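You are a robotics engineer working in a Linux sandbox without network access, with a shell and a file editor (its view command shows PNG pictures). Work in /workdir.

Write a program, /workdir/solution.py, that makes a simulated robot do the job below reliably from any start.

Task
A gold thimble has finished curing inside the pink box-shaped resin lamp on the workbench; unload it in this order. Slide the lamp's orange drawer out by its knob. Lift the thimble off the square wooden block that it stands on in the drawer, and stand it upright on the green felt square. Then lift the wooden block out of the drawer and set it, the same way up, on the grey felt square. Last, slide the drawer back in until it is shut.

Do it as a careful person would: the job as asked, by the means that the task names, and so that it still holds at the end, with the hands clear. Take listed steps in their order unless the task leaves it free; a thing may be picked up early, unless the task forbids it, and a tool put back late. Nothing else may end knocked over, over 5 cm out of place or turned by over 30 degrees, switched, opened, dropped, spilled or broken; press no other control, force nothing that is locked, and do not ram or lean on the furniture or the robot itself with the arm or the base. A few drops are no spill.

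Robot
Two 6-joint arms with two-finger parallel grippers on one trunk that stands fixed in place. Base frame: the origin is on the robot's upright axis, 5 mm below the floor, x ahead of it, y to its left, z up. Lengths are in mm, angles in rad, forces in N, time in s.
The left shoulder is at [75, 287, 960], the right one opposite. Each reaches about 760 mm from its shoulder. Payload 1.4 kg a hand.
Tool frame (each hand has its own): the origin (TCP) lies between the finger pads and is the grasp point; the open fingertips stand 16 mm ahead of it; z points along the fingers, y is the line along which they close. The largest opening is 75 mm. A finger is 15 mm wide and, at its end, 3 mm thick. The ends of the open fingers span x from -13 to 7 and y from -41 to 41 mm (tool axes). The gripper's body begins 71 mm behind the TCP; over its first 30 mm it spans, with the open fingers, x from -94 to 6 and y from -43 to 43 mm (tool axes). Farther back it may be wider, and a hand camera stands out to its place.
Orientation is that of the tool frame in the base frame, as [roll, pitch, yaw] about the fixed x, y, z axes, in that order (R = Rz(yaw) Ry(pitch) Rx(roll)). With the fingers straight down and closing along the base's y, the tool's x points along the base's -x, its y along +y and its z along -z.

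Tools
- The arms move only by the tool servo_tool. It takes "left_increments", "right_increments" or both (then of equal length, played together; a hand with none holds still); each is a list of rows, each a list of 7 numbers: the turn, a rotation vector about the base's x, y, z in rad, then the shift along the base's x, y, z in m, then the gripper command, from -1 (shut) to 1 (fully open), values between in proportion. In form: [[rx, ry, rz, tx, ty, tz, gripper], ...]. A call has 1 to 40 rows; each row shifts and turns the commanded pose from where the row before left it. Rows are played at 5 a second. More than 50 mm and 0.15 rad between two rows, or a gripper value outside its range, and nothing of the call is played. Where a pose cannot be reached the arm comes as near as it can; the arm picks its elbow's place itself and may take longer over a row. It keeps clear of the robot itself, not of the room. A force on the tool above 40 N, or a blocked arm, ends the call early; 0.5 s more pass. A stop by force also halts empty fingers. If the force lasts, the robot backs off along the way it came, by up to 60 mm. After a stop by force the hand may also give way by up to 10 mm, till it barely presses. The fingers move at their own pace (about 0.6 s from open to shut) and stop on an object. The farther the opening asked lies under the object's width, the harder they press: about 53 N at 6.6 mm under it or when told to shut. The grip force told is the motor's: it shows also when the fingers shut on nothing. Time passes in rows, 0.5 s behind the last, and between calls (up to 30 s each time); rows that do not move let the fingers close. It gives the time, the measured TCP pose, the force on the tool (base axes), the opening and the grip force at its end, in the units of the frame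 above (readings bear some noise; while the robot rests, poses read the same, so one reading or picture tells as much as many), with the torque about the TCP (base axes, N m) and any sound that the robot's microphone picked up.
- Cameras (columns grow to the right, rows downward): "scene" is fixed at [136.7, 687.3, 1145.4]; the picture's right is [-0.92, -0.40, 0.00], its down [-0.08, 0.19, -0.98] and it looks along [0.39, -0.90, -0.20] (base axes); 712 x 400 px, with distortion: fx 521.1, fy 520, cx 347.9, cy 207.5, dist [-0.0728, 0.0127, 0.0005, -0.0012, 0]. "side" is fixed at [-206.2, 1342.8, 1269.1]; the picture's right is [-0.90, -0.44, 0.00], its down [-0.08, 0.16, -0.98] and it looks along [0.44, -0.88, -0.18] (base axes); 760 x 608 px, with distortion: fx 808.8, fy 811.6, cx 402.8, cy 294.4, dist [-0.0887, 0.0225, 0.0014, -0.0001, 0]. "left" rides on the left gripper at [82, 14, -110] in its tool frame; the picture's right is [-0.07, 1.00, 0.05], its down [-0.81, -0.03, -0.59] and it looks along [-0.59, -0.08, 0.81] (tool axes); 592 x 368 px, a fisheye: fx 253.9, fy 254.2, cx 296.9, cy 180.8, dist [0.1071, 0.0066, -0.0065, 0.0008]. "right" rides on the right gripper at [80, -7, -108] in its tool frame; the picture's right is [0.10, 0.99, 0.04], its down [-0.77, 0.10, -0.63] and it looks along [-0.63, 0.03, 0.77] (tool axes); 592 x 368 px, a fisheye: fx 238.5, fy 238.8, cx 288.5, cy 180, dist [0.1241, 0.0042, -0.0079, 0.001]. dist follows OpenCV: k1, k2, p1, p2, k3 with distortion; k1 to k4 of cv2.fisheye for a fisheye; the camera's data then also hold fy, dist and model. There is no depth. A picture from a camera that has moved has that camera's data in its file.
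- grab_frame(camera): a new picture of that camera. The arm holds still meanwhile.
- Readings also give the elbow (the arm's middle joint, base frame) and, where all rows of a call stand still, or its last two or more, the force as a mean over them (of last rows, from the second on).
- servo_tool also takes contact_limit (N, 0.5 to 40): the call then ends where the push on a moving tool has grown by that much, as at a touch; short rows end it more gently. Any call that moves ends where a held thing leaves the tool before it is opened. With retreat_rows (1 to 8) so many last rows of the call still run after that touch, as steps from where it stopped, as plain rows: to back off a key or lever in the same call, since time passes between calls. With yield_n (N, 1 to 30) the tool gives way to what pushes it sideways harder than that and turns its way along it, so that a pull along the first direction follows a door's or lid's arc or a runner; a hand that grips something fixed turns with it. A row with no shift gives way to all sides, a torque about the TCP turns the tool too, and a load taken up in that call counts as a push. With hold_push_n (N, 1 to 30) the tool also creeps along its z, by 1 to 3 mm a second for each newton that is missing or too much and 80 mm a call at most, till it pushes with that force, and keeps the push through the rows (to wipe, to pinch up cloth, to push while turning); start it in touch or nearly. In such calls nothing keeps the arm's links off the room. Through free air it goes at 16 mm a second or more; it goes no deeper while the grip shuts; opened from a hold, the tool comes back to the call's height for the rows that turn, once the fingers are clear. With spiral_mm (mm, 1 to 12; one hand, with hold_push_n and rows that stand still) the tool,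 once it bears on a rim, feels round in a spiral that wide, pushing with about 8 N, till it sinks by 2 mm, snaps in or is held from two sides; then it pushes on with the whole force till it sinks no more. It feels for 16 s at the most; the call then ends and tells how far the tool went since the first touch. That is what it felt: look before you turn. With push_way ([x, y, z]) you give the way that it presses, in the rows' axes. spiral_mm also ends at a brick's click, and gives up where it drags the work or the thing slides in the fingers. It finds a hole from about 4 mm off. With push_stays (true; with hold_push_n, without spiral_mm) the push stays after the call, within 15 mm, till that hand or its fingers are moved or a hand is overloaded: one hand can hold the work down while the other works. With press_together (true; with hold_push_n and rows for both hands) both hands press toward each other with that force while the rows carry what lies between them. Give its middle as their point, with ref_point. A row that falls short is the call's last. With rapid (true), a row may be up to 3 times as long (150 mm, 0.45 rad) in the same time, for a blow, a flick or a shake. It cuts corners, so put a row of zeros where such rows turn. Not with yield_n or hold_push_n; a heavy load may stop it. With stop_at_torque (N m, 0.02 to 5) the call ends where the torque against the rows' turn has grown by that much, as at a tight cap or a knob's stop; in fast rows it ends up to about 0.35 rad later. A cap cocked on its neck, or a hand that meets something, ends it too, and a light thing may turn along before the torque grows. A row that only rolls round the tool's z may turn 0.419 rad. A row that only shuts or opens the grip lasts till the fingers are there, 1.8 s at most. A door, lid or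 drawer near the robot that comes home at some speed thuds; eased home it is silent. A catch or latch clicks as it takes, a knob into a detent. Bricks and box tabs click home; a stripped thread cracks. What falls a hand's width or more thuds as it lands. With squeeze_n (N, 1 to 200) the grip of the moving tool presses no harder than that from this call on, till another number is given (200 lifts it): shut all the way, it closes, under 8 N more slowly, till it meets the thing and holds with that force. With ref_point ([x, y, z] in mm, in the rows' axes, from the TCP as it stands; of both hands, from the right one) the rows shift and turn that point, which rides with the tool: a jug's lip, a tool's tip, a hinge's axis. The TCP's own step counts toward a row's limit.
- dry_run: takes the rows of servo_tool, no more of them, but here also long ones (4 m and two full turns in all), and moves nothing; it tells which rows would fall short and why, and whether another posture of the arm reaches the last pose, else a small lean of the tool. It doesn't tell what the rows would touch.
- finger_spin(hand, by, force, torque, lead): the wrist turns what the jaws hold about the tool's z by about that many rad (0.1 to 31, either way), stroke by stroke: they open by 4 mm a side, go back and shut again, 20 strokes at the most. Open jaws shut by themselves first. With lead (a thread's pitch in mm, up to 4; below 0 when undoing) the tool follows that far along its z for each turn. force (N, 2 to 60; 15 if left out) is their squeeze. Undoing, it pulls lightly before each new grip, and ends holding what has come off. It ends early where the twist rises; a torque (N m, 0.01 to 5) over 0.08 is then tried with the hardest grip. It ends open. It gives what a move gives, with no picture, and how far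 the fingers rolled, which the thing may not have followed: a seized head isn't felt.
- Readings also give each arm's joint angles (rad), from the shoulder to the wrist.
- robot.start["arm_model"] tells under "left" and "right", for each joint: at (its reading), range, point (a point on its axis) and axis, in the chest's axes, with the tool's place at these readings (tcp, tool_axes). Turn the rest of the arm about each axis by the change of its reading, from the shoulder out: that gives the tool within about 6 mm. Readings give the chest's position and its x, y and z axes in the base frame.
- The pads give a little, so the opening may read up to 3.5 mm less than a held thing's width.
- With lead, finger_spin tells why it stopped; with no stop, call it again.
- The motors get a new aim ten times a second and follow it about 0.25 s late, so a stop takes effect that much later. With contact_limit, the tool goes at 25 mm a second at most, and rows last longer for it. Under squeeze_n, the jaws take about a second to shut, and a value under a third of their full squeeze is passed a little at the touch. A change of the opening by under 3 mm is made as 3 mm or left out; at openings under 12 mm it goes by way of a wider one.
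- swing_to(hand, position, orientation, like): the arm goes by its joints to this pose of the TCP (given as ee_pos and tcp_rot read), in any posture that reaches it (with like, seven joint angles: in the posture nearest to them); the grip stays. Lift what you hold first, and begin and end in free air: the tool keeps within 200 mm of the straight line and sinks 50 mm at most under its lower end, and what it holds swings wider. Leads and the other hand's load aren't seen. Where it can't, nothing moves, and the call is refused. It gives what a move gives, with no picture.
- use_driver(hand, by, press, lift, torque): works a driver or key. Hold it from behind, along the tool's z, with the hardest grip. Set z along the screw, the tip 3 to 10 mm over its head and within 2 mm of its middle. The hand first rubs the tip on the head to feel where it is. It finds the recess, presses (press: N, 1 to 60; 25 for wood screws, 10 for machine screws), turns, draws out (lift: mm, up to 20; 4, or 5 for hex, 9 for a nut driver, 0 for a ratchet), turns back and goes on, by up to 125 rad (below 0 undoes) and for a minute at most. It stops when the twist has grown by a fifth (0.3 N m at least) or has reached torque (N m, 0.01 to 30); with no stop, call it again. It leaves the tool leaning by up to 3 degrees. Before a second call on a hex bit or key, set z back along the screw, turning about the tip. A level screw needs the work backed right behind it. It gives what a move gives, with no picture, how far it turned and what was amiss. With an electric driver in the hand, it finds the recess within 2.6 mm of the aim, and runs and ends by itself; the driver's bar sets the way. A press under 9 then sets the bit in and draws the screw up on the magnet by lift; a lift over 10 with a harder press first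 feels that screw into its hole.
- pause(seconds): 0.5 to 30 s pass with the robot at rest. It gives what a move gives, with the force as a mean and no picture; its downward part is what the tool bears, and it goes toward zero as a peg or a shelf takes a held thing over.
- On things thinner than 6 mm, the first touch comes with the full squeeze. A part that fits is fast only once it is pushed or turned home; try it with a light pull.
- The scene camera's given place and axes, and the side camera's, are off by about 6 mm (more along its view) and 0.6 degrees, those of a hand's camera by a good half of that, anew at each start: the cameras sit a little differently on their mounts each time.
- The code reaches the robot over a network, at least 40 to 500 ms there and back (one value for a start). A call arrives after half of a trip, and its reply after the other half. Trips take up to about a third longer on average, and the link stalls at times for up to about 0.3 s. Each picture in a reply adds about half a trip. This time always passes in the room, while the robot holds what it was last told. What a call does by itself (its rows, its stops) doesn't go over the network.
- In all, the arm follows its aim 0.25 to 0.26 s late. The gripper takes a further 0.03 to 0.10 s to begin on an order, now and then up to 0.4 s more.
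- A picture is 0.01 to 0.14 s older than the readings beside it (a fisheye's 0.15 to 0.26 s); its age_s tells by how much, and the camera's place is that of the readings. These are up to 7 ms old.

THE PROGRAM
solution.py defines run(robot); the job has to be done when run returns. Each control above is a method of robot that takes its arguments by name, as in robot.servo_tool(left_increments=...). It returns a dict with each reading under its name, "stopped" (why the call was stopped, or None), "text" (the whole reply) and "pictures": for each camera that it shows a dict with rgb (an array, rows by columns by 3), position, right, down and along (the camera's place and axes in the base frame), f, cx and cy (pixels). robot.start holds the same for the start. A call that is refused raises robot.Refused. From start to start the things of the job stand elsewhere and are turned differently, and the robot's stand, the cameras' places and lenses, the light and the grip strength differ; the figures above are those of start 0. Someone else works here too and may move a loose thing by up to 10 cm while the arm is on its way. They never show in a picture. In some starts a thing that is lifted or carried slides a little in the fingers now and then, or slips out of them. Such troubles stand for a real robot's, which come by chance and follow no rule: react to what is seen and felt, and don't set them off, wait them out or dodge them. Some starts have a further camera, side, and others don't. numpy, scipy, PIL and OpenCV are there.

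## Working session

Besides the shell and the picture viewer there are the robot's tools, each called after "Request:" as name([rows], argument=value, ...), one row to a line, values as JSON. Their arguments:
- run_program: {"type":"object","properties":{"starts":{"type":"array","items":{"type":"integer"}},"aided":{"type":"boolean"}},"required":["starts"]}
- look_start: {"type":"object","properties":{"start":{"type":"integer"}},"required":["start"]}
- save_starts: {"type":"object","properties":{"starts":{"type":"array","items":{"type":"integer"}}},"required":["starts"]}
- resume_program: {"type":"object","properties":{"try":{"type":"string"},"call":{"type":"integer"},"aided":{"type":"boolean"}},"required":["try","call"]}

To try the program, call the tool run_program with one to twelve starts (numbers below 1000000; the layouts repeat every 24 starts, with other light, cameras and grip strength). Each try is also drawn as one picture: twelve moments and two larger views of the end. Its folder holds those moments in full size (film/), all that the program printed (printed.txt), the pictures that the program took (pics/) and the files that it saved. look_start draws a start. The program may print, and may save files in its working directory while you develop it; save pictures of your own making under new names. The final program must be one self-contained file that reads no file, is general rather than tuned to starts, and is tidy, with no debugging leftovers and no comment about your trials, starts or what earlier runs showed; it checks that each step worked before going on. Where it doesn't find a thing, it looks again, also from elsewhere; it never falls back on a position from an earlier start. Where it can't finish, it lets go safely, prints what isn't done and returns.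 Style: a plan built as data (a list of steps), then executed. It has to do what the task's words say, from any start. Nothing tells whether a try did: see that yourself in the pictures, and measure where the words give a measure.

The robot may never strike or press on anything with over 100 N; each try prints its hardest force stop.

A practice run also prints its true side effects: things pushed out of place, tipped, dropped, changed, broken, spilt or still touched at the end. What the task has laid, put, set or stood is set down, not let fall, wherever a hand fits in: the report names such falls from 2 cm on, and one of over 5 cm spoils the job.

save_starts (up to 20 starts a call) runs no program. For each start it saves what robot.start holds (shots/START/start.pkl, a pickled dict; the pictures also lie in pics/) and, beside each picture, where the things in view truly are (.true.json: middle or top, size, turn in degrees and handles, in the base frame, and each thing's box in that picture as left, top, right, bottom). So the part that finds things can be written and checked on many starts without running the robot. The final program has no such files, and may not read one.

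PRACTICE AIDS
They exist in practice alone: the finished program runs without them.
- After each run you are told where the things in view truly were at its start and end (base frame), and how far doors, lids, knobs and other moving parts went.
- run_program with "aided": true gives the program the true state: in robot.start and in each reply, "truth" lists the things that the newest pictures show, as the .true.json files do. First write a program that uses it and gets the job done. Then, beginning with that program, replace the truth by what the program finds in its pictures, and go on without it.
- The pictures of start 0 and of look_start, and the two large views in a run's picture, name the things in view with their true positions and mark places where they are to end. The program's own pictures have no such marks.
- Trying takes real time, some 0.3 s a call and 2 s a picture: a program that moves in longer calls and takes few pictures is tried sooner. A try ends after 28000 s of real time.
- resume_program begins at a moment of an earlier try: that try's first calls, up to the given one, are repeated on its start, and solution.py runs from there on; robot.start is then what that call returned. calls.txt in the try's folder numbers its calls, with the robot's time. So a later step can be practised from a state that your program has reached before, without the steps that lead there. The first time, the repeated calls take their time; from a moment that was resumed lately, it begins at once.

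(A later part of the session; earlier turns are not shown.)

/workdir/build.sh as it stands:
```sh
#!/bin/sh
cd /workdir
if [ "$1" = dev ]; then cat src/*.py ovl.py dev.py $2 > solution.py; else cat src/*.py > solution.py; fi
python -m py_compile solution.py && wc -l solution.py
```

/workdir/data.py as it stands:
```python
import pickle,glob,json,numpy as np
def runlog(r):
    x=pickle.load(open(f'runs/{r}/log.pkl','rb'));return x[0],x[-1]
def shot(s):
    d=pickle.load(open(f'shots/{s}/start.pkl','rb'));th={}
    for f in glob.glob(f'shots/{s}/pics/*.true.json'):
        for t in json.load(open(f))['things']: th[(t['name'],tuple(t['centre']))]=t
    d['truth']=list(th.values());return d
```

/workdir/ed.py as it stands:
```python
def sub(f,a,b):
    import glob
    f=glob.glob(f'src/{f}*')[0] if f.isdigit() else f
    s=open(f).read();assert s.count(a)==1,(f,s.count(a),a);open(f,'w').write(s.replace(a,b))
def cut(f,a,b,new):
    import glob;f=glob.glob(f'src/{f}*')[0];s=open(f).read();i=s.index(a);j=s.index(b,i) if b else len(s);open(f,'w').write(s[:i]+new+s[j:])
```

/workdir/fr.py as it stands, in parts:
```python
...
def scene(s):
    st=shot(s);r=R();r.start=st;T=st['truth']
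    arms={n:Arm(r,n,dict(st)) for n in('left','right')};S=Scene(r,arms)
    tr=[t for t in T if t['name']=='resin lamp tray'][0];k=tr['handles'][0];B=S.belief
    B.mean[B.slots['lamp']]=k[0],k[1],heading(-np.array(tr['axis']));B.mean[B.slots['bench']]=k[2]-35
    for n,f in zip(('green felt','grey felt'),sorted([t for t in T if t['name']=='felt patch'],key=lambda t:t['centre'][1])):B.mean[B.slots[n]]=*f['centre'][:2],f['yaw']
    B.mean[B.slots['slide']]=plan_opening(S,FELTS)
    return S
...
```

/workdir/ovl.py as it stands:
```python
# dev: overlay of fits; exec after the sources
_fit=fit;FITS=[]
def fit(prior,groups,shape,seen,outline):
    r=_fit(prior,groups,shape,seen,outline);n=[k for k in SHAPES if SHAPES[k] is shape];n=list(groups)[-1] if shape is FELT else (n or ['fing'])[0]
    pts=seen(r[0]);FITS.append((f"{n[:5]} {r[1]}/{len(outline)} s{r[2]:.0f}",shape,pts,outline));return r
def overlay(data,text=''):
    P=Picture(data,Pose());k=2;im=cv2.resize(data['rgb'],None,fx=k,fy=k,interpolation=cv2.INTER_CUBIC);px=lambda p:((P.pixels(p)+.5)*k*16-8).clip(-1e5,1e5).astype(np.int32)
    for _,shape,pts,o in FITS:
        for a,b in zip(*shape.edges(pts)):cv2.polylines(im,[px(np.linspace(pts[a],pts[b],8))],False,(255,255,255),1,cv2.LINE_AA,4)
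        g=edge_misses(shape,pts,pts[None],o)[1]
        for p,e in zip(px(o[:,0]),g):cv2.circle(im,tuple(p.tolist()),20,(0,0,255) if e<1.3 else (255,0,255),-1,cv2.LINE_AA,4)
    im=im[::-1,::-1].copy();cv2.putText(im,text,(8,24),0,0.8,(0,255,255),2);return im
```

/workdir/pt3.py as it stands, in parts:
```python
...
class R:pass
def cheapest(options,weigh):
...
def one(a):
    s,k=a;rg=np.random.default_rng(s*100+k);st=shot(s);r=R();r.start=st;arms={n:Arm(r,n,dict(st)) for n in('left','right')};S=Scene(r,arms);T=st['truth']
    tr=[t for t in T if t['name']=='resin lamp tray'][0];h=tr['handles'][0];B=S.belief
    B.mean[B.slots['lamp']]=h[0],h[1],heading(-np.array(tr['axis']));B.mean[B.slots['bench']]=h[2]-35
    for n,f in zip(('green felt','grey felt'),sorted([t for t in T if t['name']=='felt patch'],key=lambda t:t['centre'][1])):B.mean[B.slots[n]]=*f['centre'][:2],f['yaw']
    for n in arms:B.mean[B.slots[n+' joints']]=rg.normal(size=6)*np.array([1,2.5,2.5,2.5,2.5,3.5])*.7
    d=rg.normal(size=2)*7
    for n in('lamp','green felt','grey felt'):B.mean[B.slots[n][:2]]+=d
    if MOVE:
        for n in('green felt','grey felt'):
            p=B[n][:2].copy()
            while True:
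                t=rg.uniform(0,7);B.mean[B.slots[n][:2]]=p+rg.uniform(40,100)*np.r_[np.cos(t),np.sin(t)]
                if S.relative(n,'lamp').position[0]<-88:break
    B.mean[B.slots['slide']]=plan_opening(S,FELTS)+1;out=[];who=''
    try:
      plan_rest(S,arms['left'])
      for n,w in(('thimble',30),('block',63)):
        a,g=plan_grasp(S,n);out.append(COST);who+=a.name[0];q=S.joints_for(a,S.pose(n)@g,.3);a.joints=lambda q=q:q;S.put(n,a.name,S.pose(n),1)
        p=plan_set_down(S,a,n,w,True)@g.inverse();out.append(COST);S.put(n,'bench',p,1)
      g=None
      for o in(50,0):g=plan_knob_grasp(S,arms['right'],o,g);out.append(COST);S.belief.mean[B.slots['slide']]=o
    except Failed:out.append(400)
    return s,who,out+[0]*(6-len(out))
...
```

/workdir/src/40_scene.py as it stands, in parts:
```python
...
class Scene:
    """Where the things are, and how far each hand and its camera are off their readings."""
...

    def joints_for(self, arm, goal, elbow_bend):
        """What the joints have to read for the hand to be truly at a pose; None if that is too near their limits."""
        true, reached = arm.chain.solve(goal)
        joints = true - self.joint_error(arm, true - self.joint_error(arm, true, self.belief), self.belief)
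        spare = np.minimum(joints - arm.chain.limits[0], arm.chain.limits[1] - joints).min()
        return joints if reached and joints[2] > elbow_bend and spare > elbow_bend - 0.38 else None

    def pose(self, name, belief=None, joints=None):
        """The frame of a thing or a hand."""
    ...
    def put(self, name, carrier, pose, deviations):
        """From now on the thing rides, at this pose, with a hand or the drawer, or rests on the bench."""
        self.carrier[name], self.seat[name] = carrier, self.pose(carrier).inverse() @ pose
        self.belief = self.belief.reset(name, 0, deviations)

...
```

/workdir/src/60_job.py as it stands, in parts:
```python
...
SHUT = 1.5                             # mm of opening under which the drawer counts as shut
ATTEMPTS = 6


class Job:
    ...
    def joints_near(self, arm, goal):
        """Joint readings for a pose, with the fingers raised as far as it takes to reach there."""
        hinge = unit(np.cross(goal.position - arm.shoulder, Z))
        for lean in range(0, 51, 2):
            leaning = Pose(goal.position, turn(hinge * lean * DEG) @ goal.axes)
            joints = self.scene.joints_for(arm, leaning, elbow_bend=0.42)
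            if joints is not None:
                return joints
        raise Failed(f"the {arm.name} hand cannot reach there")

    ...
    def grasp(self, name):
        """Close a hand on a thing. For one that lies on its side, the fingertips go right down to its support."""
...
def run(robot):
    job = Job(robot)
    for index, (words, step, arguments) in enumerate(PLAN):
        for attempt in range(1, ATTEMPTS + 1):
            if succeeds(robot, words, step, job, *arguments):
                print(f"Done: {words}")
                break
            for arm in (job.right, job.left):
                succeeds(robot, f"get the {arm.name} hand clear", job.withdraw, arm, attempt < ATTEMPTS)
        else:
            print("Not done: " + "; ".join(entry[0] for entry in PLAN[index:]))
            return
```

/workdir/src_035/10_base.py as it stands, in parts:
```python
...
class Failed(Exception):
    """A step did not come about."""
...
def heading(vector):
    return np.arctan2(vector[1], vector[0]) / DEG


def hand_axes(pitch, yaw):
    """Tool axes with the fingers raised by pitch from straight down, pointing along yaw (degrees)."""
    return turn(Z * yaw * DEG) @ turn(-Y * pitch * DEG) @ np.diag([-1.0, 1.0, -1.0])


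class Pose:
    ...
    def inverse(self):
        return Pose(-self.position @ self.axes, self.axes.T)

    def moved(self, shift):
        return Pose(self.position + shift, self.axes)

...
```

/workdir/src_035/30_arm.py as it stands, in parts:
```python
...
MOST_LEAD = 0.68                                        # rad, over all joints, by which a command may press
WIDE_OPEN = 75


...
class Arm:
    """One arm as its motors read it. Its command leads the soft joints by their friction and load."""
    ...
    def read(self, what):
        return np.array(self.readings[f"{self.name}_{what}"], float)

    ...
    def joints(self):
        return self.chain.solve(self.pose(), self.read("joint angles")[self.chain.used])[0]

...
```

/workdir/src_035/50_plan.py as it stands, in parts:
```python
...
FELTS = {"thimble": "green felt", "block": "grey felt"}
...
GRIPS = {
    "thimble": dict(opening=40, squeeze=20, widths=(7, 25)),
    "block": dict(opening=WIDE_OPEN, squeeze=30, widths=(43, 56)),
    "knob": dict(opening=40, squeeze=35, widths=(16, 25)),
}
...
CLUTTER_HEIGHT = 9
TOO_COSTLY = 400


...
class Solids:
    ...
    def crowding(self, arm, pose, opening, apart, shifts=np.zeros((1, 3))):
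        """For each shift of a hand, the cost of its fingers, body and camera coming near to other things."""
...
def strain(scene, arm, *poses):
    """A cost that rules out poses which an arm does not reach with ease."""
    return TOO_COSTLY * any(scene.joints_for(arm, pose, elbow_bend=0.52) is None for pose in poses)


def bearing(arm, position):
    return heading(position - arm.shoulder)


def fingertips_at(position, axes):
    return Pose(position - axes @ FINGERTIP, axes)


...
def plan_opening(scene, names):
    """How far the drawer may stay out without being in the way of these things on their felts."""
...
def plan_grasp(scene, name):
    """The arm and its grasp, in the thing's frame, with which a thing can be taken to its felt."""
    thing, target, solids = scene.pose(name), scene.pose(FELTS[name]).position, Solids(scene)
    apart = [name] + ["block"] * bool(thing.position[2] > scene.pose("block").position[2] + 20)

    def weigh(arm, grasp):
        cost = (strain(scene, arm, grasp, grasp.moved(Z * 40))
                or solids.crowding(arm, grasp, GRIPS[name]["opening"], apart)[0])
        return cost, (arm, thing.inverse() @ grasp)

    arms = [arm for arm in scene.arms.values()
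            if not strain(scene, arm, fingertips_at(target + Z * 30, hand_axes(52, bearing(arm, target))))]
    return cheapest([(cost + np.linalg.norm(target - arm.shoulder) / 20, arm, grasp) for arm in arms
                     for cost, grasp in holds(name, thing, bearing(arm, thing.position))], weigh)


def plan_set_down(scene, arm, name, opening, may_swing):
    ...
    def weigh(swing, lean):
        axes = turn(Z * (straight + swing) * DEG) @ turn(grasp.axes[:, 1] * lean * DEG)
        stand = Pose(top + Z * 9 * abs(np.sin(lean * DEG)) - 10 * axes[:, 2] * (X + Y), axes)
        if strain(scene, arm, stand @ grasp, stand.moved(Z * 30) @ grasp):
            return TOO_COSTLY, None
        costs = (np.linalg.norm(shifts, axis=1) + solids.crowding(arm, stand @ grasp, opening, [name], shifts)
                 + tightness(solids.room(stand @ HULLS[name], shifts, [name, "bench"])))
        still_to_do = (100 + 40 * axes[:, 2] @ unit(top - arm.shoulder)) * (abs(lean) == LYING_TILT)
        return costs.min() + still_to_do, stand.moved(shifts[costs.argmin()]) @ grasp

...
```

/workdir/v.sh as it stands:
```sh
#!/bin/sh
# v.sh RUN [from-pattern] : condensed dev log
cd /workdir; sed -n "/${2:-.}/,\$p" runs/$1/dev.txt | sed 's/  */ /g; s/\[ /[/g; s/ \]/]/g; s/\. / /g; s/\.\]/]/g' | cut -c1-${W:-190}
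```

```bash
cd /workdir && cat > pt4.py <<'EOF'
import sys
sys.argv=[sys.argv[0],'src']+sys.argv[1:]
L=[int(a) for a in sys.argv[2:]];sys.argv=sys.argv[:2]
exec(open('pt3.py').read().split('def one')[0])
for s in L:
  for k in range(4):
    rg=np.random.default_rng(s*100+k);st=shot(s);r=R();r.start=st;arms={n:Arm(r,n,dict(st)) for n in('left','right')};S=Scene(r,arms);T=st['truth']
    tr=[t for t in T if t['name']=='resin lamp tray'][0];h=tr['handles'][0];B=S.belief
    B.mean[B.slots['lamp']]=h[0],h[1],heading(-np.array(tr['axis']));B.mean[B.slots['bench']]=h[2]-35
    for n,f in zip(('green felt','grey felt'),sorted([t for t in T if t['name']=='felt patch'],key=lambda t:t['centre'][1])):B.mean[B.slots[n]]=*f['centre'][:2],f['yaw']
    for n in arms:B.mean[B.slots[n+' joints']]=rg.normal(size=6)*np.array([1,2.5,2.5,2.5,2.5,3.5])*.7
    B.mean[B.slots['slide']]=plan_opening(S,FELTS)+1
    if k==0:print(s,'lamp',B['lamp'].round(),'felts',B['green felt'].round(),B['grey felt'].round(),'bench',B['bench'],'thimble',S.pose('thimble').position.round())
    for n in('thimble','block'):
      o=[]
      for an in arms:
        S.arms=dict(arms);full=S.arms
        class D(dict):
            def values(self):return [arms[an]]
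        S.arms=D(full)
        try:
            a,g=plan_grasp(S,n);G=S.pose(n)@g;o.append((an,int(COST),'d',int(np.linalg.norm(S.pose(FELTS[n]).position-a.shoulder)),'dthing',int(np.linalg.norm(S.pose(n).position-a.shoulder)),'pitch',int(np.degrees(np.arccos(-G.axes[2,2])))))
        except Failed:o.append((an,'fail',int(np.linalg.norm(S.pose(FELTS[n]).position-arms[an].shoulder)),int(np.linalg.norm(S.pose(n).position-arms[an].shoulder))))
      print('  ',k,n,o)
      if n=='thimble':S.put(n,'bench',S.pose('green felt'),1)
EOF
python pt4.py 22 14 11
```

```text
22 lamp [659.  56.   5.] felts [ 546. -152.   11.] [487. 158. -77.] bench [859.] thimble [634.  54. 896.]
   0 thimble [('left', 42, 'd', 666, 'dthing', 624, 'pitch', 45), ('right', 43, 'd', 511, 'dthing', 674, 'pitch', 54)]
   0 block [('left', 36, 'd', 453, 'dthing', 626, 'pitch', 45), ('right', 134, 'd', 629, 'dthing', 676, 'pitch', 54)]
   1 thimble [('left', 39, 'd', 666, 'dthing', 624, 'pitch', 42), ('right', 43, 'd', 511, 'dthing', 674, 'pitch', 54)]
   1 block [('left', 36, 'd', 453, 'dthing', 626, 'pitch', 45), ('right', 134, 'd', 629, 'dthing', 676, 'pitch', 54)]
   2 thimble [('left', 42, 'd', 666, 'dthing', 624, 'pitch', 45), ('right', 46, 'd', 511, 'dthing', 674, 'pitch', 57)]
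   2 block [('left', 36, 'd', 453, 'dthing', 626, 'pitch', 45), ('right', 134, 'd', 629, 'dthing', 676, 'pitch', 54)]
   3 thimble [('left', 42, 'd', 666, 'dthing', 624, 'pitch', 45), ('right', 43, 'd', 511, 'dthing', 674, 'pitch', 54)]
   3 block [('left', 36, 'd', 453, 'dthing', 626, 'pitch', 45), ('right', 134, 'd', 629, 'dthing', 676, 'pitch', 54)]
14 lamp [669. -10.   2.] felts [ 471. -156.   -6.] [540. 220. -69.] bench [870.] thimble [644. -11. 907.]
   0 thimble [('left', 48, 'd', 615, 'dthing', 661, 'pitch', 54), ('right', 36, 'd', 438, 'dthing', 651, 'pitch', 50)]
   0 block [('left', 81, 'd', 489, 'dthing', 662, 'pitch', 54), ('right', 'fail', 709, 652)]
   1 thimble [('left', 48, 'd', 615, 'dthing', 661, 'pitch', 54), ('right', 36, 'd', 438, 'dthing', 651, 'pitch', 50)]
   1 block [('left', 81, 'd', 489, 'dthing', 662, 'pitch', 54), ('right', 'fail', 709, 652)]
   2 thimble [('left', 48, 'd', 615, 'dthing', 661, 'pitch', 54), ('right', 36, 'd', 438, 'dthing', 651, 'pitch', 50)]
   2 block [('left', 81, 'd', 489, 'dthing', 662, 'pitch', 54), ('right', 'fail', 709, 652)]
   3 thimble [('left', 48, 'd', 615, 'dthing', 661, 'pitch', 54), ('right', 36, 'd', 438, 'dthing', 651, 'pitch', 50)]
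   3 block [('left', 81, 'd', 489, 'dthing', 662, 'pitch', 54), ('right', 'fail', 709, 652)]
11 lamp [683.  39.   7.] felts [ 583. -201.   24.] [534. 200.  73.] bench [869.] thimble [658.  36. 906.]
   0 thimble [('left', 'fail', 725, 653), ('right', 50, 'd', 534, 'dthing', 686, 'pitch', 59)]
   0 block [('left', 58, 'd', 487, 'dthing', 654, 'pitch', 54), ('right', 'fail', 690, 687)]
   1 thimble [('left', 'fail', 725, 653), ('right', 50, 'd', 534, 'dthing', 686, 'pitch', 59)]
   1 block [('left', 58, 'd', 487, 'dthing', 654, 'pitch', 54), ('right', 'fail', 690, 687)]
   2 thimble [('left', 'fail', 725, 653), ('right', 50, 'd', 534, 'dthing', 686, 'pitch', 59)]
   2 block [('left', 58, 'd', 487, 'dthing', 654, 'pitch', 54), ('right', 'fail', 690, 687)]
   3 thimble [('left', 'fail', 725, 653), ('right', 47, 'd', 534, 'dthing', 686, 'pitch', 57)]
   3 block [('left', 58, 'd', 487, 'dthing', 654, 'pitch', 54), ('right', 'fail', 690, 687)]
```

```bash
cd /workdir && python - <<'EOF'
from ed import sub, cut
sub('40','''    def joints_for(self, arm, goal, elbow_bend):
        """What the joints have to read for the hand to be truly at a pose; None if that is too near their limits."""
''','''    def joints_for(self, arm, goal):
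        """What the joints have to read for the hand to be truly at a pose, and how much travel they have to spare."""
''')
sub('40','''        spare = np.minimum(joints - arm.chain.limits[0], arm.chain.limits[1] - joints).min()
        return joints if reached and joints[2] > elbow_bend and spare > elbow_bend - 0.38 else None
''','''        spare = np.minimum(joints - arm.chain.limits[0], arm.chain.limits[1] - joints).min()
        return joints, min(spare, joints[2] - STRAIGHTEST_ELBOW) if reached else 0
''')
sub('30','''WIDE_OPEN = 75
''','''STRAIGHTEST_ELBOW = 0.38                                # rad
AMPLE_TRAVEL, LEAST_TRAVEL = 0.14, 0.04                 # rad left to each joint
WIDE_OPEN = 75
''')
sub('50','''    """A cost that rules out poses which an arm does not reach with ease."""
    return TOO_COSTLY * any(scene.joints_for(arm, pose, elbow_bend=0.52) is None for pose in poses)
''','''    """The cost of poses that an arm reaches only at a stretch, or not at all."""
    spare = min(scene.joints_for(arm, pose)[1] for pose in poses)
    return np.interp(spare, (LEAST_TRAVEL, AMPLE_TRAVEL), (TOO_COSTLY, 0))
''')
sub('50','''        cost = (strain(scene, arm, grasp, grasp.moved(Z * 40))
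                or solids.crowding(arm, grasp, GRIPS[name]["opening"], apart)[0])
        return cost, (arm, thing.inverse() @ grasp)
''','''        crowded = solids.crowding(arm, grasp, GRIPS[name]["opening"], apart)[0]
        return crowded + strain(scene, arm, grasp, grasp.moved(Z * 40)), (arm, thing.inverse() @ grasp)

    def remoteness(arm):
        distance = np.linalg.norm(target - arm.shoulder)
        above = fingertips_at(target + Z * 30, hand_axes(52, bearing(arm, target)))
        return distance / 20 + max(0, distance - EASY_REACH) + strain(scene, arm, above)
''')
sub('50','''    arms = [arm for arm in scene.arms.values()
            if not strain(scene, arm, fingertips_at(target + Z * 30, hand_axes(52, bearing(arm, target))))]
    return cheapest([(cost + np.linalg.norm(target - arm.shoulder) / 20, arm, grasp) for arm in arms
''','''    arms = {arm: remoteness(arm) for arm in scene.arms.values()}
    return cheapest([(cost + arms[arm], arm, grasp) for arm in arms
''')
sub('50','''        if strain(scene, arm, stand @ grasp, stand.moved(Z * 30) @ grasp):
            return TOO_COSTLY, None
''','''        strained = strain(scene, arm, stand @ grasp, stand.moved(Z * 30) @ grasp)
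        if strained == TOO_COSTLY:
            return strained, None
''')
sub('50','''        return costs.min() + still_to_do, stand''','''        return strained + costs.min() + still_to_do, stand''')
sub('50','''TOO_COSTLY = 400
''','''EASY_REACH = 600
TOO_COSTLY = 400
''')
sub('60','''            joints = self.scene.joints_for(arm, leaning, elbow_bend=0.42)
            if joints is not None:
''','''            joints, spare = self.scene.joints_for(arm, leaning)
            if spare > LEAST_TRAVEL:
''')
sub('60','''ATTEMPTS = 6
''','''ATTEMPTS, FRESH_START = 6, 3           # tries at a step, and after how many of them a held thing is put back
''')
sub('60','job.withdraw, arm, attempt < ATTEMPTS)','job.withdraw, arm, attempt % FRESH_START > 0)')
sub('pt3.py',"q=S.joints_for(a,S.pose(n)@g,.3)","q=S.joints_for(a,S.pose(n)@g)[0]")
EOF
grep -n "joints_for" src/*.py dev.py ovl.py drop*.py; time python pt3.py src
```

```text
src/40_scene.py:119:    def joints_for(self, arm, goal):
src/50_plan.py:77:    spare = min(scene.joints_for(arm, pose)[1] for pose in poses)
src/60_job.py:33:            joints, spare = self.scene.joints_for(arm, leaning)
11 {'rl': 12} median [ 50  15  62   5   9 -14] max [120  15 122   5  25  12] fails [0 0 0 0 0 0]
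12 {'rr': 12} median [ 40   5  91  11   0 -15] max [ 40   5 102  21   0 -15] fails [0 0 0 0 0 0]
14 {'rl': 12} median [ 36   5  81   5   0 -15] max [ 40  10 278   5   3 -15] fails [0 0 0 0 0 0]
fails [0 0 0 0 0 0] >150 [0 0 2 0 0 0] of 288
real	5m18.457s
user	10m4.156s
sys	0m26.343s
```

```bash
cd /workdir
cat dev.py; cat drop6.py; cat g.sh h.sh
cat > pb.py <<'EOF'

_psd = plan_set_down
_count = {"thimble": 0, "block": 0}
def plan_set_down(scene, arm, name, opening, may_swing):
    if not may_swing and _count[name] < 3:
        _count[name] += 1
        raise Failed("staged: no hand can get there")
    return _psd(scene, arm, name, opening, may_swing)
EOF
./build.sh dev pb.py
```

```text
# ---- dev harness: logs every call, prints estimates against the truth
import pickle,traceback,sys
np.set_printoptions(linewidth=250,suppress=True,precision=1)
REPLAY=0;CALLS=[];LOOKS=[];TR={}
class Spy:
    def __init__(s,r):s.r=r;s.start=r.start;s.Refused=r.Refused
    def servo_tool(s,**k):
        o=s.r.servo_tool(**k);CALLS.append(('servo',k,{a:b for a,b in o.items() if a!='pictures'}))
        ex={a:b for a,b in o.items() if a not in s.start and 'allow a turn' not in a and 'mean force' not in a and 'stops so' not in a}
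        if ex or o['stopped']:print('   !!',o['stopped'],{a:b for a,b in ex.items() if 'stopped' not in a})
        return o
    def grab_frame(s,**k):
        o=s.r.grab_frame(**k);CALLS.append(('grab',k,dict(o)))
        for t in o.get('truth',[]):TR[t['name']]=t
        return o
_look=Scene.look
def look(S,arm,*a,**k):
    FITS.clear();h0=S.pose(arm.name).inverse();b={n:h0@S.pose(n).position for n in SHAPES};GS.clear();V=_look(S,arm,*a,**k);seen=V.sighted;CAMS.append((V.camera(S.belief).position,V.camera(S.belief).axes,{n:(S.pose(n).position,S.pose(n).axes) for n in list(SHAPES)+["bench"]},dict(S.carrier),S.belief["thimble size"]));h=S.pose(arm.name).inverse();o=CALLS[-1][2];T={t['name']:t for t in o.get('truth',[])}
    LOOKS.append((arm.name,o['pictures'][arm.name],[(f[0],f[1].parts,f[1].senses,f[2],f[3]) for f in FITS]))
    print(f'  L{len(LOOKS)-1}',arm.name[0],'|',', '.join(f[0] for f in FITS),*GS,'| jump',*[f"{n[:5]} {np.linalg.norm(h@S.pose(n).position-b[n]):.1f}" for n in sorted(seen)],'| slide %.1f'%S.slide,'lamp',S.belief['lamp'])
    tr=T.get('resin lamp tray')
    if tr:
        u=-unit(np.array(tr['axis']));print('       true slide',tr['now'],'lamp',(np.array(tr['handles'][0])+u*tr['now']),'%.1f'%heading(u),*[f"{n[-5:]} {T[n]['centre'][:2]} z{T[n]['foot_top_z'][0]-TR.setdefault('z',tr['handles'][0][2]-35):.0f} t{T[n]['tilt']}" for n in('thimble','printing block') if n in T])
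    for n in('thimble','block'):
        t=T.get(n if n=='thimble' else 'printing block')
        if S.carrier[n]!='drawer' and (n in seen or S.carrier[n]==arm.name):
            p=S.pose(n);print('       est',n,S.carrier[n],p.position-Z*S.belief['bench'],'tilt %.0f'%(np.arccos(min(1,p.axes[2,2]))/DEG),'true',t and (t['centre'][:2],t['foot_top_z'][0]-TR['z'],t['tilt']))
    return V
GS=[];CAMS=[];_bg=View.block_guess
def bg(V,*a):
    r=_bg(V,*a);GS.append("B%.2f"%r[0]);return r
View.block_guess=bg
_gs=View.guesses
def gs(V,*a):
    r=_gs(V,*a);i=np.argmax([g[0] for g in r]);print("    guess",a[0],i,"%.2f up %.2f"%(r[i][0],r[0][0]),r[i][1] and r[i][1].position-Z*V.scene.belief["bench"]);return r
View.guesses=gs
Scene.look=look
_move=Arm.move
def move(A,goals,*a,**k):
    r=_move(A,goals,*a,**k);g=A.chain.pose(goals[-1]);p=A.pose()
    print('  go',A.name[0],'t%.0f'%A.readings['time'],g.position.round(),'pitch %.0f yaw %.0f'%(np.arccos(-g.axes[2,2])/DEG,heading(g.axes[:,2])),'err',p.position-g.position,turn_between(g.axes,p.axes)/DEG,'F',A.read('ft_force'),'w',A.read('grip_width'));return r
Arm.move=move
_press=Arm.press
def press(A,f,*a,**k):
    p=A.pose();r=_press(A,f,*a,**k);print('  press',A.name[0],f,'moved',A.pose().position-p.position,turn_between(p.axes,A.pose().axes)/DEG,'F',A.read('ft_force'));return r
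Arm.press=press
_grip=Arm.grip
def grip(A,*a,**k):
    p=A.pose();r=_grip(A,*a,**k);print('  grip',A.name[0],a,r,A.read('finger_force'),'moved',A.pose().position-p.position);return r
Arm.grip=grip
_run=run
def run(robot):
    out=sys.stdout
    if not REPLAY:sys.stdout=open('dev.txt','w')
    try:_run(Spy(robot))
    except Exception:print('EXC',[(f.name,f.lineno) for f in traceback.extract_tb(sys.exc_info()[2])][2:],sys.exc_info()[1])
    finally:
        if not REPLAY:pickle.dump((CALLS,LOOKS,dict(robot.start,cams=CAMS)),open('log.pkl','wb'));sys.stdout.close();sys.stdout=out

# deliberate low drops at lift (dev only)
DROPS2={'block':[40]}
_close=Job.close_on
def close_on(J,arm,name):
    _close(J,arm,name)
    if DROPS2.get(name):
        h=J.hand(arm);J.go(arm,Pose(h.position+(0,4,DROPS2[name].pop(0)),turn(Y*-.03)@h.axes),stride=10)
        arm.grip(arm.read('grip_width')+5);arm.grip(0)
        raise Failed('DROPPED ON PURPOSE')
Job.close_on=close_on
# lay the thimble down on the felt on purpose (dev only)
DROPS={'thimble':[1]}
_place=Job.place
def place(J,name):
    if DROPS.get(name):
        DROPS[name].pop();S=J.scene;arm=S.arms[S.carrier[name]];rg=np.random.default_rng(int(arm.readings['time']*10))
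        J.go(arm,*plan_route(S,arm,name,plan_set_down(S,arm,name,30,True).moved(Z*38)),stride=14)
        g=S.relative(arm.name,name);top=S.pose('green felt')@(Z*6);st=bearing(arm,top)-heading(np.cross(g.axes[:,1],Z));So=Solids(S)
        for _ in range(200):
            ax=turn(Z*(st+rg.uniform(-180,180))*DEG)@turn(g.axes[:,1]*rg.choice([-80,80])*DEG);h=Pose(top+Z*13-10*ax[:,2]*(X+Y),ax)@g
            if not strain(S,arm,h,h.moved(Z*40)) and So.crowding(arm,h,35,[name])[0]<5:break
        J.go(arm,h.moved(Z*60),stride=20);S.look(arm);J.go(arm,h,stride=8);arm.grip(32);J.go(arm,h.moved(Z*50),stride=10)
        raise Failed('DROPPED ON PURPOSE yaw %.0f'%heading(ax[:,2]))
    _place(J,name)
Job.place=place
#!/bin/sh
# g.sh RUN pattern: only events
W=300 ./v.sh "$1" "$2" | grep "Trouble\|Done\|Not done\|EXC\|!!\|guess\|grip\|est " | sed 's/np.float64//; s/ moved.*//; s/Trouble with .*.: /T: /' | cut -c1-130
#!/bin/sh
# h.sh RUN pattern: events with the last go/est before each
W=300 ./v.sh "$1" "$2" | awk '/^ go/{g=$0} /^ est/{e=$0} /^ grip/{if(g)print g;if(e)print e;g="";e="";print} /Trouble|Done|Not done|EXC|!!|guess/{if(e)print e;e="";print}' | sed 's/np.float64//; s/ moved.*//; s/Trouble with .*.: /T: /; s/\(err \[[^]]*\]\) \[[^]]*\]/\1/; s/ None//' | cut -c1-120
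1546 solution.py
```

Request:
run_program(starts=[456790,14,11], aided=true)

```text
start 456790: the program ran to its end; ended at 413 s after 234 calls; force stops 0; side effects: none; picture: runs/040_start456790/film.png
truly, at the start (base frame, mm): resin lamp tray middle [728.0, 61.0, 878.0], slid to 0.0 (shut 0.0, open 105.0); thimble middle [734.0, 62.0, 908.0], turned -86.0 degrees; felt patch middle [546.0, -152.0, 862.0], turned 11.0 degrees; printing block middle [734.0, 62.0, 884.0], turned -86.0 degrees; felt patch middle [487.0, 158.0, 862.0], turned -77.0 degrees; resin pendant middle [443.0, 59.0, 863.0], turned -65.0 degrees; felt flower middle [431.0, 264.0, 862.0], turned -87.0 degrees; resin pendant middle [465.0, -8.0, 863.0], turned -57.0 degrees; wooden tag middle [433.0, 394.0, 862.0], turned -62.0 degrees; chipboard tag middle [493.0, -359.0, 861.0], turned -107.0 degrees; glue gun dock power switch middle [649.0, 246.0, 884.0], turned to -10.0 degrees (shut -10.0, open 10.0); tape cassette middle [559.0, -297.0, 867.0], turned -139.0 degrees; glue gun trigger middle [697.0, 279.0, 959.0], slid to -0.0 (shut 0.0, open 9.0); glue gun dock middle [692.0, 279.0, 879.0], turned -86.0 degrees
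truly, at the end (base frame, mm): resin lamp tray middle [743.0, 68.0, 878.0], slid to 0.5 (shut 0.0, open 105.0); thimble middle [544.0, -153.0, 876.0], turned -97.0 degrees; felt patch middle [546.0, -152.0, 862.0], turned 11.0 degrees; printing block middle [488.0, 158.0, 877.0], turned -107.0 degrees; felt patch middle [487.0, 158.0, 862.0], turned -77.0 degrees; felt flower middle [431.0, 264.0, 862.0], turned -87.0 degrees; wooden tag middle [433.0, 394.0, 862.0], turned -62.0 degrees; chipboard tag middle [493.0, -359.0, 861.0], turned -107.0 degrees; tape cassette middle [559.0, -297.0, 867.0], turned -139.0 degrees; resin pendant middle [443.0, 59.0, 863.0], turned -65.0 degrees; resin pendant middle [465.0, -8.0, 863.0], turned -57.0 degrees; glue gun dock power switch middle [649.0, 246.0, 884.0], turned to -10.0 degrees (shut -10.0, open 10.0); glue gun trigger middle [697.0, 279.0, 959.0], slid to -0.0 (shut 0.0, open 9.0); rubber stamp middle [617.0, -398.0, 894.0], turned -103.0 degrees; glue gun middle [722.0, 281.0, 948.0], turned -86.0 degrees; glue gun dock middle [692.0, 279.0, 879.0], turned -86.0 degrees
truly, parts that move: resin lamp tray slides from 0 (shut) to 105 (open) mm: 0 at the start, 0 to 101.5 on the way, 0.5 at the end; glue gun dock power switch turns from -10 (shut) to 10 (open) degrees: -10 at the start, -10 to -10 on the way, -10 at the end; glue gun trigger slides from 0 (shut) to 9 (open) mm: -0 at the start, -0 to -0 on the way, -0 at the end; resin lamp start key slides from 0 (shut) to 3 (open) mm: -0 at the start, -0 to -0 on the way, -0 at the end; label printer text key slides from 0 (shut) to 3 (open) mm: -0 at the start, -0 to -0 on the way, -0 at the end; label printer print key slides from 0 (shut) to 3 (open) mm: -0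 at the start, -0 to -0 on the way, -0 at the end; embosser crank turns from 0 (shut) to 1080 (open) degrees: 0 at the start, 0 to 0 on the way, 0 at the end

start 14: the program ran to its end; ended at 401 s after 232 calls; force stops 0; side effects: none; picture: runs/040_start14/film.png
truly, at the start (base frame, mm): resin lamp tray middle [739.0, -8.0, 889.0], slid to 0.0 (shut 0.0, open 105.0); thimble middle [745.0, -7.0, 918.0], turned -88.0 degrees; felt patch middle [471.0, -156.0, 873.0], turned -6.0 degrees; printing block middle [745.0, -7.0, 895.0], turned -88.0 degrees; felt patch middle [540.0, 220.0, 873.0], turned -69.0 degrees; felt flower middle [460.0, 197.0, 872.0], turned -86.0 degrees; resin pendant middle [466.0, -63.0, 873.0], turned -120.0 degrees; resin pendant middle [456.0, 0.0, 873.0], turned -147.0 degrees; wooden tag middle [476.0, 323.0, 872.0], turned -42.0 degrees; tape cassette middle [550.0, -316.0, 878.0], turned -87.0 degrees; chipboard tag middle [477.0, -440.0, 871.0], turned -94.0 degrees; glue gun dock power switch middle [668.0, 180.0, 894.0], turned to -10.0 degrees (shut -10.0, open 10.0)
truly, at the end (base frame, mm): resin lamp tray middle [734.0, -10.0, 889.0], slid to 0.0 (shut 0.0, open 105.0); thimble middle [467.0, -157.0, 887.0], turned -90.0 degrees; felt patch middle [471.0, -156.0, 873.0], turned -6.0 degrees; printing block middle [528.0, 222.0, 887.0], turned -99.0 degrees; felt patch middle [540.0, 220.0, 873.0], turned -69.0 degrees; felt flower middle [460.0, 197.0, 872.0], turned -86.0 degrees; wooden tag middle [476.0, 323.0, 872.0], turned -42.0 degrees; tape cassette middle [550.0, -316.0, 878.0], turned -87.0 degrees; resin pendant middle [466.0, -63.0, 873.0], turned -120.0 degrees; chipboard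 tag middle [477.0, -440.0, 871.0], turned -94.0 degrees; resin pendant middle [456.0, 0.0, 873.0], turned -147.0 degrees; rubber stamp middle [571.0, -434.0, 905.0], turned -141.0 degrees; glue gun dock power switch middle [668.0, 180.0, 894.0], turned to -10.0 degrees (shut -10.0, open 10.0); glue gun trigger middle [717.0, 212.0, 969.0], slid to -0.0 (shut 0.0, open 9.0); label printer print key middle [714.0, -264.0, 921.0], slid to -0.0 (shut 0.0, open 3.0); label printer text key middle [712.0, -194.0, 921.0], slid to -0.0 (shut 0.0, open 3.0)
truly, parts that move: resin lamp tray slides from 0 (shut) to 105 (open) mm: 0 at the start, 0 to 105 on the way, 0 at the end; glue gun dock power switch turns from -10 (shut) to 10 (open) degrees: -10 at the start, -10 to -10 on the way, -10 at the end; glue gun trigger slides from 0 (shut) to 9 (open) mm: -0 at the start, -0 to -0 on the way, -0 at the end; embosser crank turns from 0 (shut) to 1080 (open) degrees: 0 at the start, 0 to 0 on the way, 0 at the end; label printer text key slides from 0 (shut) to 3 (open) mm: -0 at the start, -0 to -0 on the way, -0 at the end; label printer print key slides from 0 (shut) to 3 (open) mm: -0 at the start, -0 to -0 on the way, -0 at the end; resin lamp start key slides from 0 (shut) to 3 (open) mm: -0 at the start, -0 to -0 on the way, -0 at the end; embosser roller turns from 0 (shut) to 360 (open) degrees: 0 at the start, 0 to 0 on the way, 0 at the end

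start 11: the program ran to its end; ended at 333 s after 229 calls; force stops 0; side effects: none; picture: runs/040_start11/film.png
truly, at the start (base frame, mm): resin lamp tray middle [753.0, 48.0, 888.0], slid to 0.0 (shut 0.0, open 105.0); felt patch middle [583.0, -201.0, 872.0], turned 24.0 degrees; printing block middle [758.0, 48.0, 894.0], turned -83.0 degrees; felt patch middle [534.0, 200.0, 872.0], turned 73.0 degrees; felt flower middle [447.0, 221.0, 872.0], turned -85.0 degrees; resin pendant middle [481.0, -36.0, 873.0], turned -34.0 degrees; resin pendant middle [482.0, 41.0, 873.0], turned -125.0 degrees; wooden tag middle [428.0, 348.0, 872.0], turned -107.0 degrees
truly, at the end (base frame, mm): resin lamp tray middle [752.0, 48.0, 888.0], slid to 0.0 (shut 0.0, open 105.0); thimble middle [577.0, -202.0, 886.0], turned -101.0 degrees; felt patch middle [583.0, -201.0, 872.0], turned 24.0 degrees; printing block middle [532.0, 199.0, 887.0], turned -103.0 degrees; felt patch middle [534.0, 200.0, 872.0], turned 73.0 degrees; felt flower middle [447.0, 221.0, 872.0], turned -85.0 degrees; wooden tag middle [428.0, 348.0, 872.0], turned -107.0 degrees; resin pendant middle [481.0, -36.0, 873.0], turned -34.0 degrees; resin pendant middle [482.0, 41.0, 873.0], turned -125.0 degrees; chipboard tag middle [568.0, -426.0, 871.0], turned -58.0 degrees; tape cassette middle [643.0, -332.0, 877.0], turned -129.0 degrees; glue gun dock power switch middle [665.0, 229.0, 894.0], turned to -10.0 degrees (shut -10.0, open 10.0); glue gun trigger middle [712.0, 264.0, 969.0], slid to -0.0 (shut 0.0, open 9.0); glue gun dock middle [707.0, 264.0, 889.0], turned -83.0 degrees; glue gun middle [737.0, 267.0, 958.0], turned -83.0 degrees; label printer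 print key middle [749.0, -209.0, 921.0], slid to -0.0 (shut 0.0, open 3.0)
truly, parts that move: resin lamp tray slides from 0 (shut) to 105 (open) mm: 0 at the start, 0 to 102.2 on the way, 0 at the end; glue gun dock power switch turns from -10 (shut) to 10 (open) degrees: -10 at the start, -10 to -10 on the way, -10 at the end; glue gun trigger slides from 0 (shut) to 9 (open) mm: -0 at the start, -0 to -0 on the way, -0 at the end; embosser crank turns from 0 (shut) to 1080 (open) degrees: 0 at the start, 0 to 0 on the way, 0 at the end; label printer print key slides from 0 (shut) to 3 (open) mm: -0 at the start, -0 to -0 on the way, -0 at the end; label printer text key slides from 0 (shut) to 3 (open) mm: -0 at the start, -0 to -0 on the way, -0 at the end; resin lamp start key slides from 0 (shut) to 3 (open) mm: -0 at the start, -0 to -0 on the way, -0 at the end; embosser roller turns from 0 (shut) to 360 (open) degrees: 0 at the start, 0 to 0 on the way, 0 at the end
```

```bash
cd /workdir && ./build.sh && for s in 456790 14 11; do echo == $s; grep -E "Trouble|Done|Not done|EXC|!!|grip" runs/040_start$s/dev.txt | sed 's/ moved.*//' | cut -c1-120 | tr '\n' ';' ; echo; done; echo; sed -n '/Done: see that the block does not/,/Done: slide the drawer shut/p' runs/040_start456790/dev.txt | grep -E "go |true|press|grip" | cut -c1-150
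```

```text
1467 solution.py
== 456790
Done: find the lamp and the felts;  grip r (0,) None 33.6;   !! None {'right hand out of reach, approached as far as the arm can': "row 1 (row 1: the arm can't take that pose fro;  grip r (np.float64(40.0),) None 0.0;Done: slide the drawer out;  grip r (0,) None 16.9;Trouble with 'stand the thimble on the green felt': staged: no hand can get there;  grip r (0,) None 16.3;Trouble with 'stand the thimble on the green felt': staged: no hand can get there;  grip r (0,) None 16.2;Trouble with 'stand the thimble on the green felt': staged: no hand can get there;  grip r (0,) None 16.0;  grip r (np.float64(32.6),) None 0.0;  grip r (0,) None 17.1;  grip r (np.float64(31.1),) None 0.1;Done: stand the thimble on the green felt;  grip l (0,) None 27.7;Trouble with 'set the block on the grey felt': staged: no hand can get there;  grip l (0,) None 28.0;Trouble with 'set the block on the grey felt': staged: no hand can get there;  grip l (0,) None 27.5;Trouble with 'set the block on the grey felt': staged: no hand can get there;  grip l (0,) None 27.9;  grip l (np.float64(68.3),) None 0.0;  grip l (0,) None 28.1;  grip l (np.float64(63.3),) None 0.1;Done: set the block on the grey felt;Done: see that the block does not overhang its felt;  grip r (0,) None 32.1;  grip r (np.float64(40.0),) None 0.1;Done: slide the drawer shut;Done: see that the thimble still stands on its felt;Done: see that the block is still on its felt;Done: see that the block is the same way up;
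== 14
Done: find the lamp and the felts;  grip r (0,) None 31.4;  grip r (np.float64(40.3),) None 0.0;Done: slide the drawer out;  grip r (0,) None 16.3;Trouble with 'stand the thimble on the green felt': staged: no hand can get there;  grip r (0,) None 15.6;Trouble with 'stand the thimble on the green felt': staged: no hand can get there;  grip r (0,) None 16.5;Trouble with 'stand the thimble on the green felt': staged: no hand can get there;  grip r (0,) None 15.9;  grip r (np.float64(34.1),) None 0.0;  grip r (0,) None 16.0;  grip r (np.float64(29.9),) None 0.1;Done: stand the thimble on the green felt;  grip l (0,) None 31.4;Trouble with 'set the block on the grey felt': staged: no hand can get there;  grip l (0,) None 31.1;Trouble with 'set the block on the grey felt': staged: no hand can get there;  grip l (0,) None 30.7;Trouble with 'set the block on the grey felt': staged: no hand can get there;  grip l (0,) None 31.3;  grip l (np.float64(68.1),) None 0.1;  grip l (0,) None 25.9;  grip l (np.float64(64.2),) None 0.0;Done: set the block on the grey felt;Done: see that the block does not overhang its felt;  grip r (0,) None 31.4;  grip r (np.float64(40.3),) None 0.3;Done: slide the drawer shut;Done: see that the thimble still stands on its felt;Done: see that the block is still on its felt;Done: see that the block is the same way up;
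== 11
Done: find the lamp and the felts;  grip r (0,) None 30.5;  grip r (np.float64(39.8),) None 0.1;Done: slide the drawer out;  grip r (0,) None 19.0;Trouble with 'stand the thimble on the green felt': staged: no hand can get there;  grip r (0,) None 19.4;Trouble with 'stand the thimble on the green felt': staged: no hand can get there;  grip r (0,) None 19.5;Trouble with 'stand the thimble on the green felt': staged: no hand can get there;  grip r (0,) None 19.1;  grip r (np.float64(33.3),) None 0.1;  grip r (0,) None 16.0;  grip r (np.float64(29.7),) None 0.1;Done: stand the thimble on the green felt;  grip l (0,) None 30.4;Trouble with 'set the block on the grey felt': staged: no hand can get there;  grip l (0,) None 29.7;Trouble with 'set the block on the grey felt': staged: no hand can get there;  grip l (0,) None 30.0;Trouble with 'set the block on the grey felt': staged: no hand can get there;  grip l (0,) None 30.0;  grip l (np.float64(68.4),) None 0.1;  grip l (0,) None 30.4;  grip l (np.float64(63.4),) None 0.1;Done: set the block on the grey felt;Done: see that the block does not overhang its felt;  grip r (0,) None 30.2;  grip r (np.float64(40.3),) None 0.1;Done: slide the drawer shut;Done: see that the thimble still stands on its felt;Done: see that the block is still on its felt;Done: see that the block is the same way up;

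  go l t319 [ 628.  135. 1004.] pitch 59 yaw -23 err [-1.  -0.1 -3.9] [0.3 0.4 0.3] F [-10.4   2.7  -3.2] w 0.0
       true slide 101.1 lamp [658.8  56.1 894. ] 4.6 imble [544.0, -153.0] z6 t0 block [488.0, 158.0] z6 t0
  go l t321 [693. 106. 978.] pitch 59 yaw -24 err [ 0.7 -2.9 -0.3] [ 0.1  0.1 -0.1] F [-15.4   4.5  -3.5] w 0.0
       true slide 101.1 lamp [658.8  56.1 894. ] 4.6 imble [544.0, -153.0] z6 t0 block [488.0, 158.0] z6 t0
  go l t323 [698. 102. 969.] pitch 59 yaw -24 err [-1.   0.7 -4.3] [ 0.3  0.7 -0.1] F [-7.   2.1  0.5] w 0.0
       true slide 101.1 lamp [658.8  56.1 894. ] 4.6 imble [544.0, -153.0] z6 t0 block [488.0, 158.0] z6 t0
  go l t325 [700. 104. 962.] pitch 59 yaw -23 err [ 0.1  2.1 -0.5] [0.4 0.1 0.2] F [-9.3  3.2  0. ] w 0.0
  press l [-0. -0. -2.] moved [-0.5 -0.6  0.4] [0.1 0.1 0.1] F [ 5.5 -0.9  3.3]
  press l [ -0.  -0. -18.] moved [ -4.3   1.1 -11.1] [0.4 1.9 0. ] F [ 2.3 -0.8 17.7]
       true slide 101.1 lamp [658.8  56.1 894. ] 4.6 imble [544.0, -153.0] z6 t0 block [488.0, 158.0] z6 t0
  go r t335 [497.  -1. 942.] pitch 62 yaw 39 err [ 1.1 -0.7  1. ] [-0.6 -0.1 -0.1] F [-0.1 -1.1  1.4] w 39.5
       true slide 101.1 lamp [658.8  56.1 894. ] 4.6 imble [544.0, -153.0] z6 t0 block [488.0, 158.0] z6 t0
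       est thimble bench [ 550.4 -156.9    5.7] tilt 0 true ([544.0, -153.0], 6.0, 0)
  go r t337 [533.  36. 916.] pitch 62 yaw 38 err [-0.3 -1.3  0.4] [-0.6 -0.3 -0. ] F [-5.6 -3.6  0.4] w 39.5
       true slide 101.1 lamp [658.8  56.1 894. ] 4.6 imble [544.0, -153.0] z6 t0 block [488.0, 158.0] z6 t0
       est thimble bench [ 550.7 -157.2    5.7] tilt 0 true ([544.0, -153.0], 6.0, 0)
  go r t340 [549.  48. 906.] pitch 62 yaw 38 err [ 0.9 -0.8  0.2] [-0.5 -0.1 -0.1] F [-4.8 -3.5  1.1] w 39.5
       true slide 101.1 lamp [658.8  56.1 894. ] 4.6 imble [544.0, -153.0] z6 t0 block [488.0, 158.0] z6 t0
  go r t342 [554.  53. 903.] pitch 62 yaw 38 err [0.9 0.  0.6] [-0.4 -0.2  0.2] F [-4.4 -2.9  1.1] w 39.5
  grip r (0,) None 32.1 moved [ 0.3  0.  -0.6]
       true slide 82.5 lamp [658.3  55.8 894. ] 4.0 imble [544.0, -153.0] z6 t0 block [488.0, 158.0] z6 t0
       true slide 82.5 lamp [658.3  55.8 894. ] 4.0 imble [544.0, -153.0] z6 t0 block [488.0, 158.0] z6 t0
       true slide 61.0 lamp [657.9  56.3 894. ] 4.0 imble [544.0, -153.0] z6 t0 block [488.0, 158.0] z6 t0
       true slide 61.0 lamp [657.9  56.3 894. ] 4.0 imble [544.0, -153.0] z6 t0 block [488.0, 158.0] z6 t0
       true slide 52.8 lamp [658.7  55.7 894. ] 4.0 imble [544.0, -153.0] z6 t0 block [488.0, 158.0] z6 t0
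       true slide 52.8 lamp [658.7  55.7 894. ] 4.0 imble [544.0, -153.0] z6 t0 block [488.0, 158.0] z6 t0
       true slide 29.1 lamp [658.  56. 894.] 4.0 imble [544.0, -153.0] z6 t0 block [488.0, 158.0] z6 t0
       true slide 29.1 lamp [658.  56. 894.] 4.0 imble [544.0, -153.0] z6 t0 block [488.0, 158.0] z6 t0
       true slide 7.8 lamp [658.8  56.5 894. ] 4.0 imble [544.0, -153.0] z6 t0 block [488.0, 158.0] z6 t0
       true slide 7.7 lamp [658.7  56.5 894. ] 4.0 imble [544.0, -153.0] z6 t0 block [488.0, 158.0] z6 t0
       true slide 2.6 lamp [664.6  58.2 894. ] 5.1 imble [544.0, -153.0] z6 t0 block [488.0, 158.0] z6 t0
       true slide 2.6 lamp [664.6  58.2 894. ] 5.1 imble [544.0, -153.0] z6 t0 block [488.0, 158.0] z6 t0
       true slide 1.8 lamp [667.8  58.2 894. ] 6.3 imble [544.0, -153.0] z6 t0 block [488.0, 158.0] z6 t0
       true slide 1.8 lamp [667.8  58.2 894. ] 6.3 imble [544.0, -153.0] z6 t0 block [488.0, 158.0] z6 t0
       true slide 0.9 lamp [671.9  59.1 894. ] 6.9 imble [544.0, -153.0] z6 t0 block [488.0, 158.0] z6 t0
       true slide 0.9 lamp [671.9  59.1 894. ] 6.9 imble [544.0, -153.0] z6 t0 block [488.0, 158.0] z6 t0
       true slide 0.5 lamp [673.5  60.1 894. ] 6.9 imble [544.0, -153.0] z6 t0 block [488.0, 158.0] z6 t0
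       true slide 0.5 lamp [673.5  60.1 894. ] 6.9 imble [544.0, -153.0] z6 t0 block [488.0, 158.0] z6 t0
  grip r (np.float64(40.0),) None 0.1 moved [2.8 0.9 3. ]
  go r t382 [665.  37. 930.] pitch 61 yaw 39 err [ 2.1 -1.6 -2.4] [-0.1  0.3 -0.2] F [11.5  4.5  0.1] w 39.9
  go r t386 [ 380. -238. 1053.] pitch 31 yaw 32 err [ 2.6 -1.5  1.5] [-0.1 -0.4 -0. ] F [5.3 2.2 4.1] w 74.9
  press l [0. 0. 0.] moved [ 5.7 -1.4 12.7] [-0.5 -2.4 -0.1] F [-12.5   3.6  -4.1]
  go l t391 [688. 110. 999.] pitch 59 yaw -23 err [-0.5  1.2 -8.3] [0.3 1.  0.2] F [-1.8 -0.2 -2.4] w 0.0
       true slide 0.5 lamp [673.5  59.1 894. ] 7.5 imble [544.0, -153.0] z6 t0 block [488.0, 158.0] z6 t0
  go l t395 [ 375.  244. 1048.] pitch 30 yaw -33 err [1.6 0.1 0.5] [ 0.  -0.3  0.2] F [ 4.1 -0.7  1.9] w 74.9
       true slide 0.5 lamp [673.5  59.1 894. ] 7.5 imble [544.0, -153.0] z6 t0 block [488.0, 158.0] z6 t0
       est block bench [499.8 151.3   2. ] tilt 2 true ([488.0, 158.0], 6.0, 0)
```

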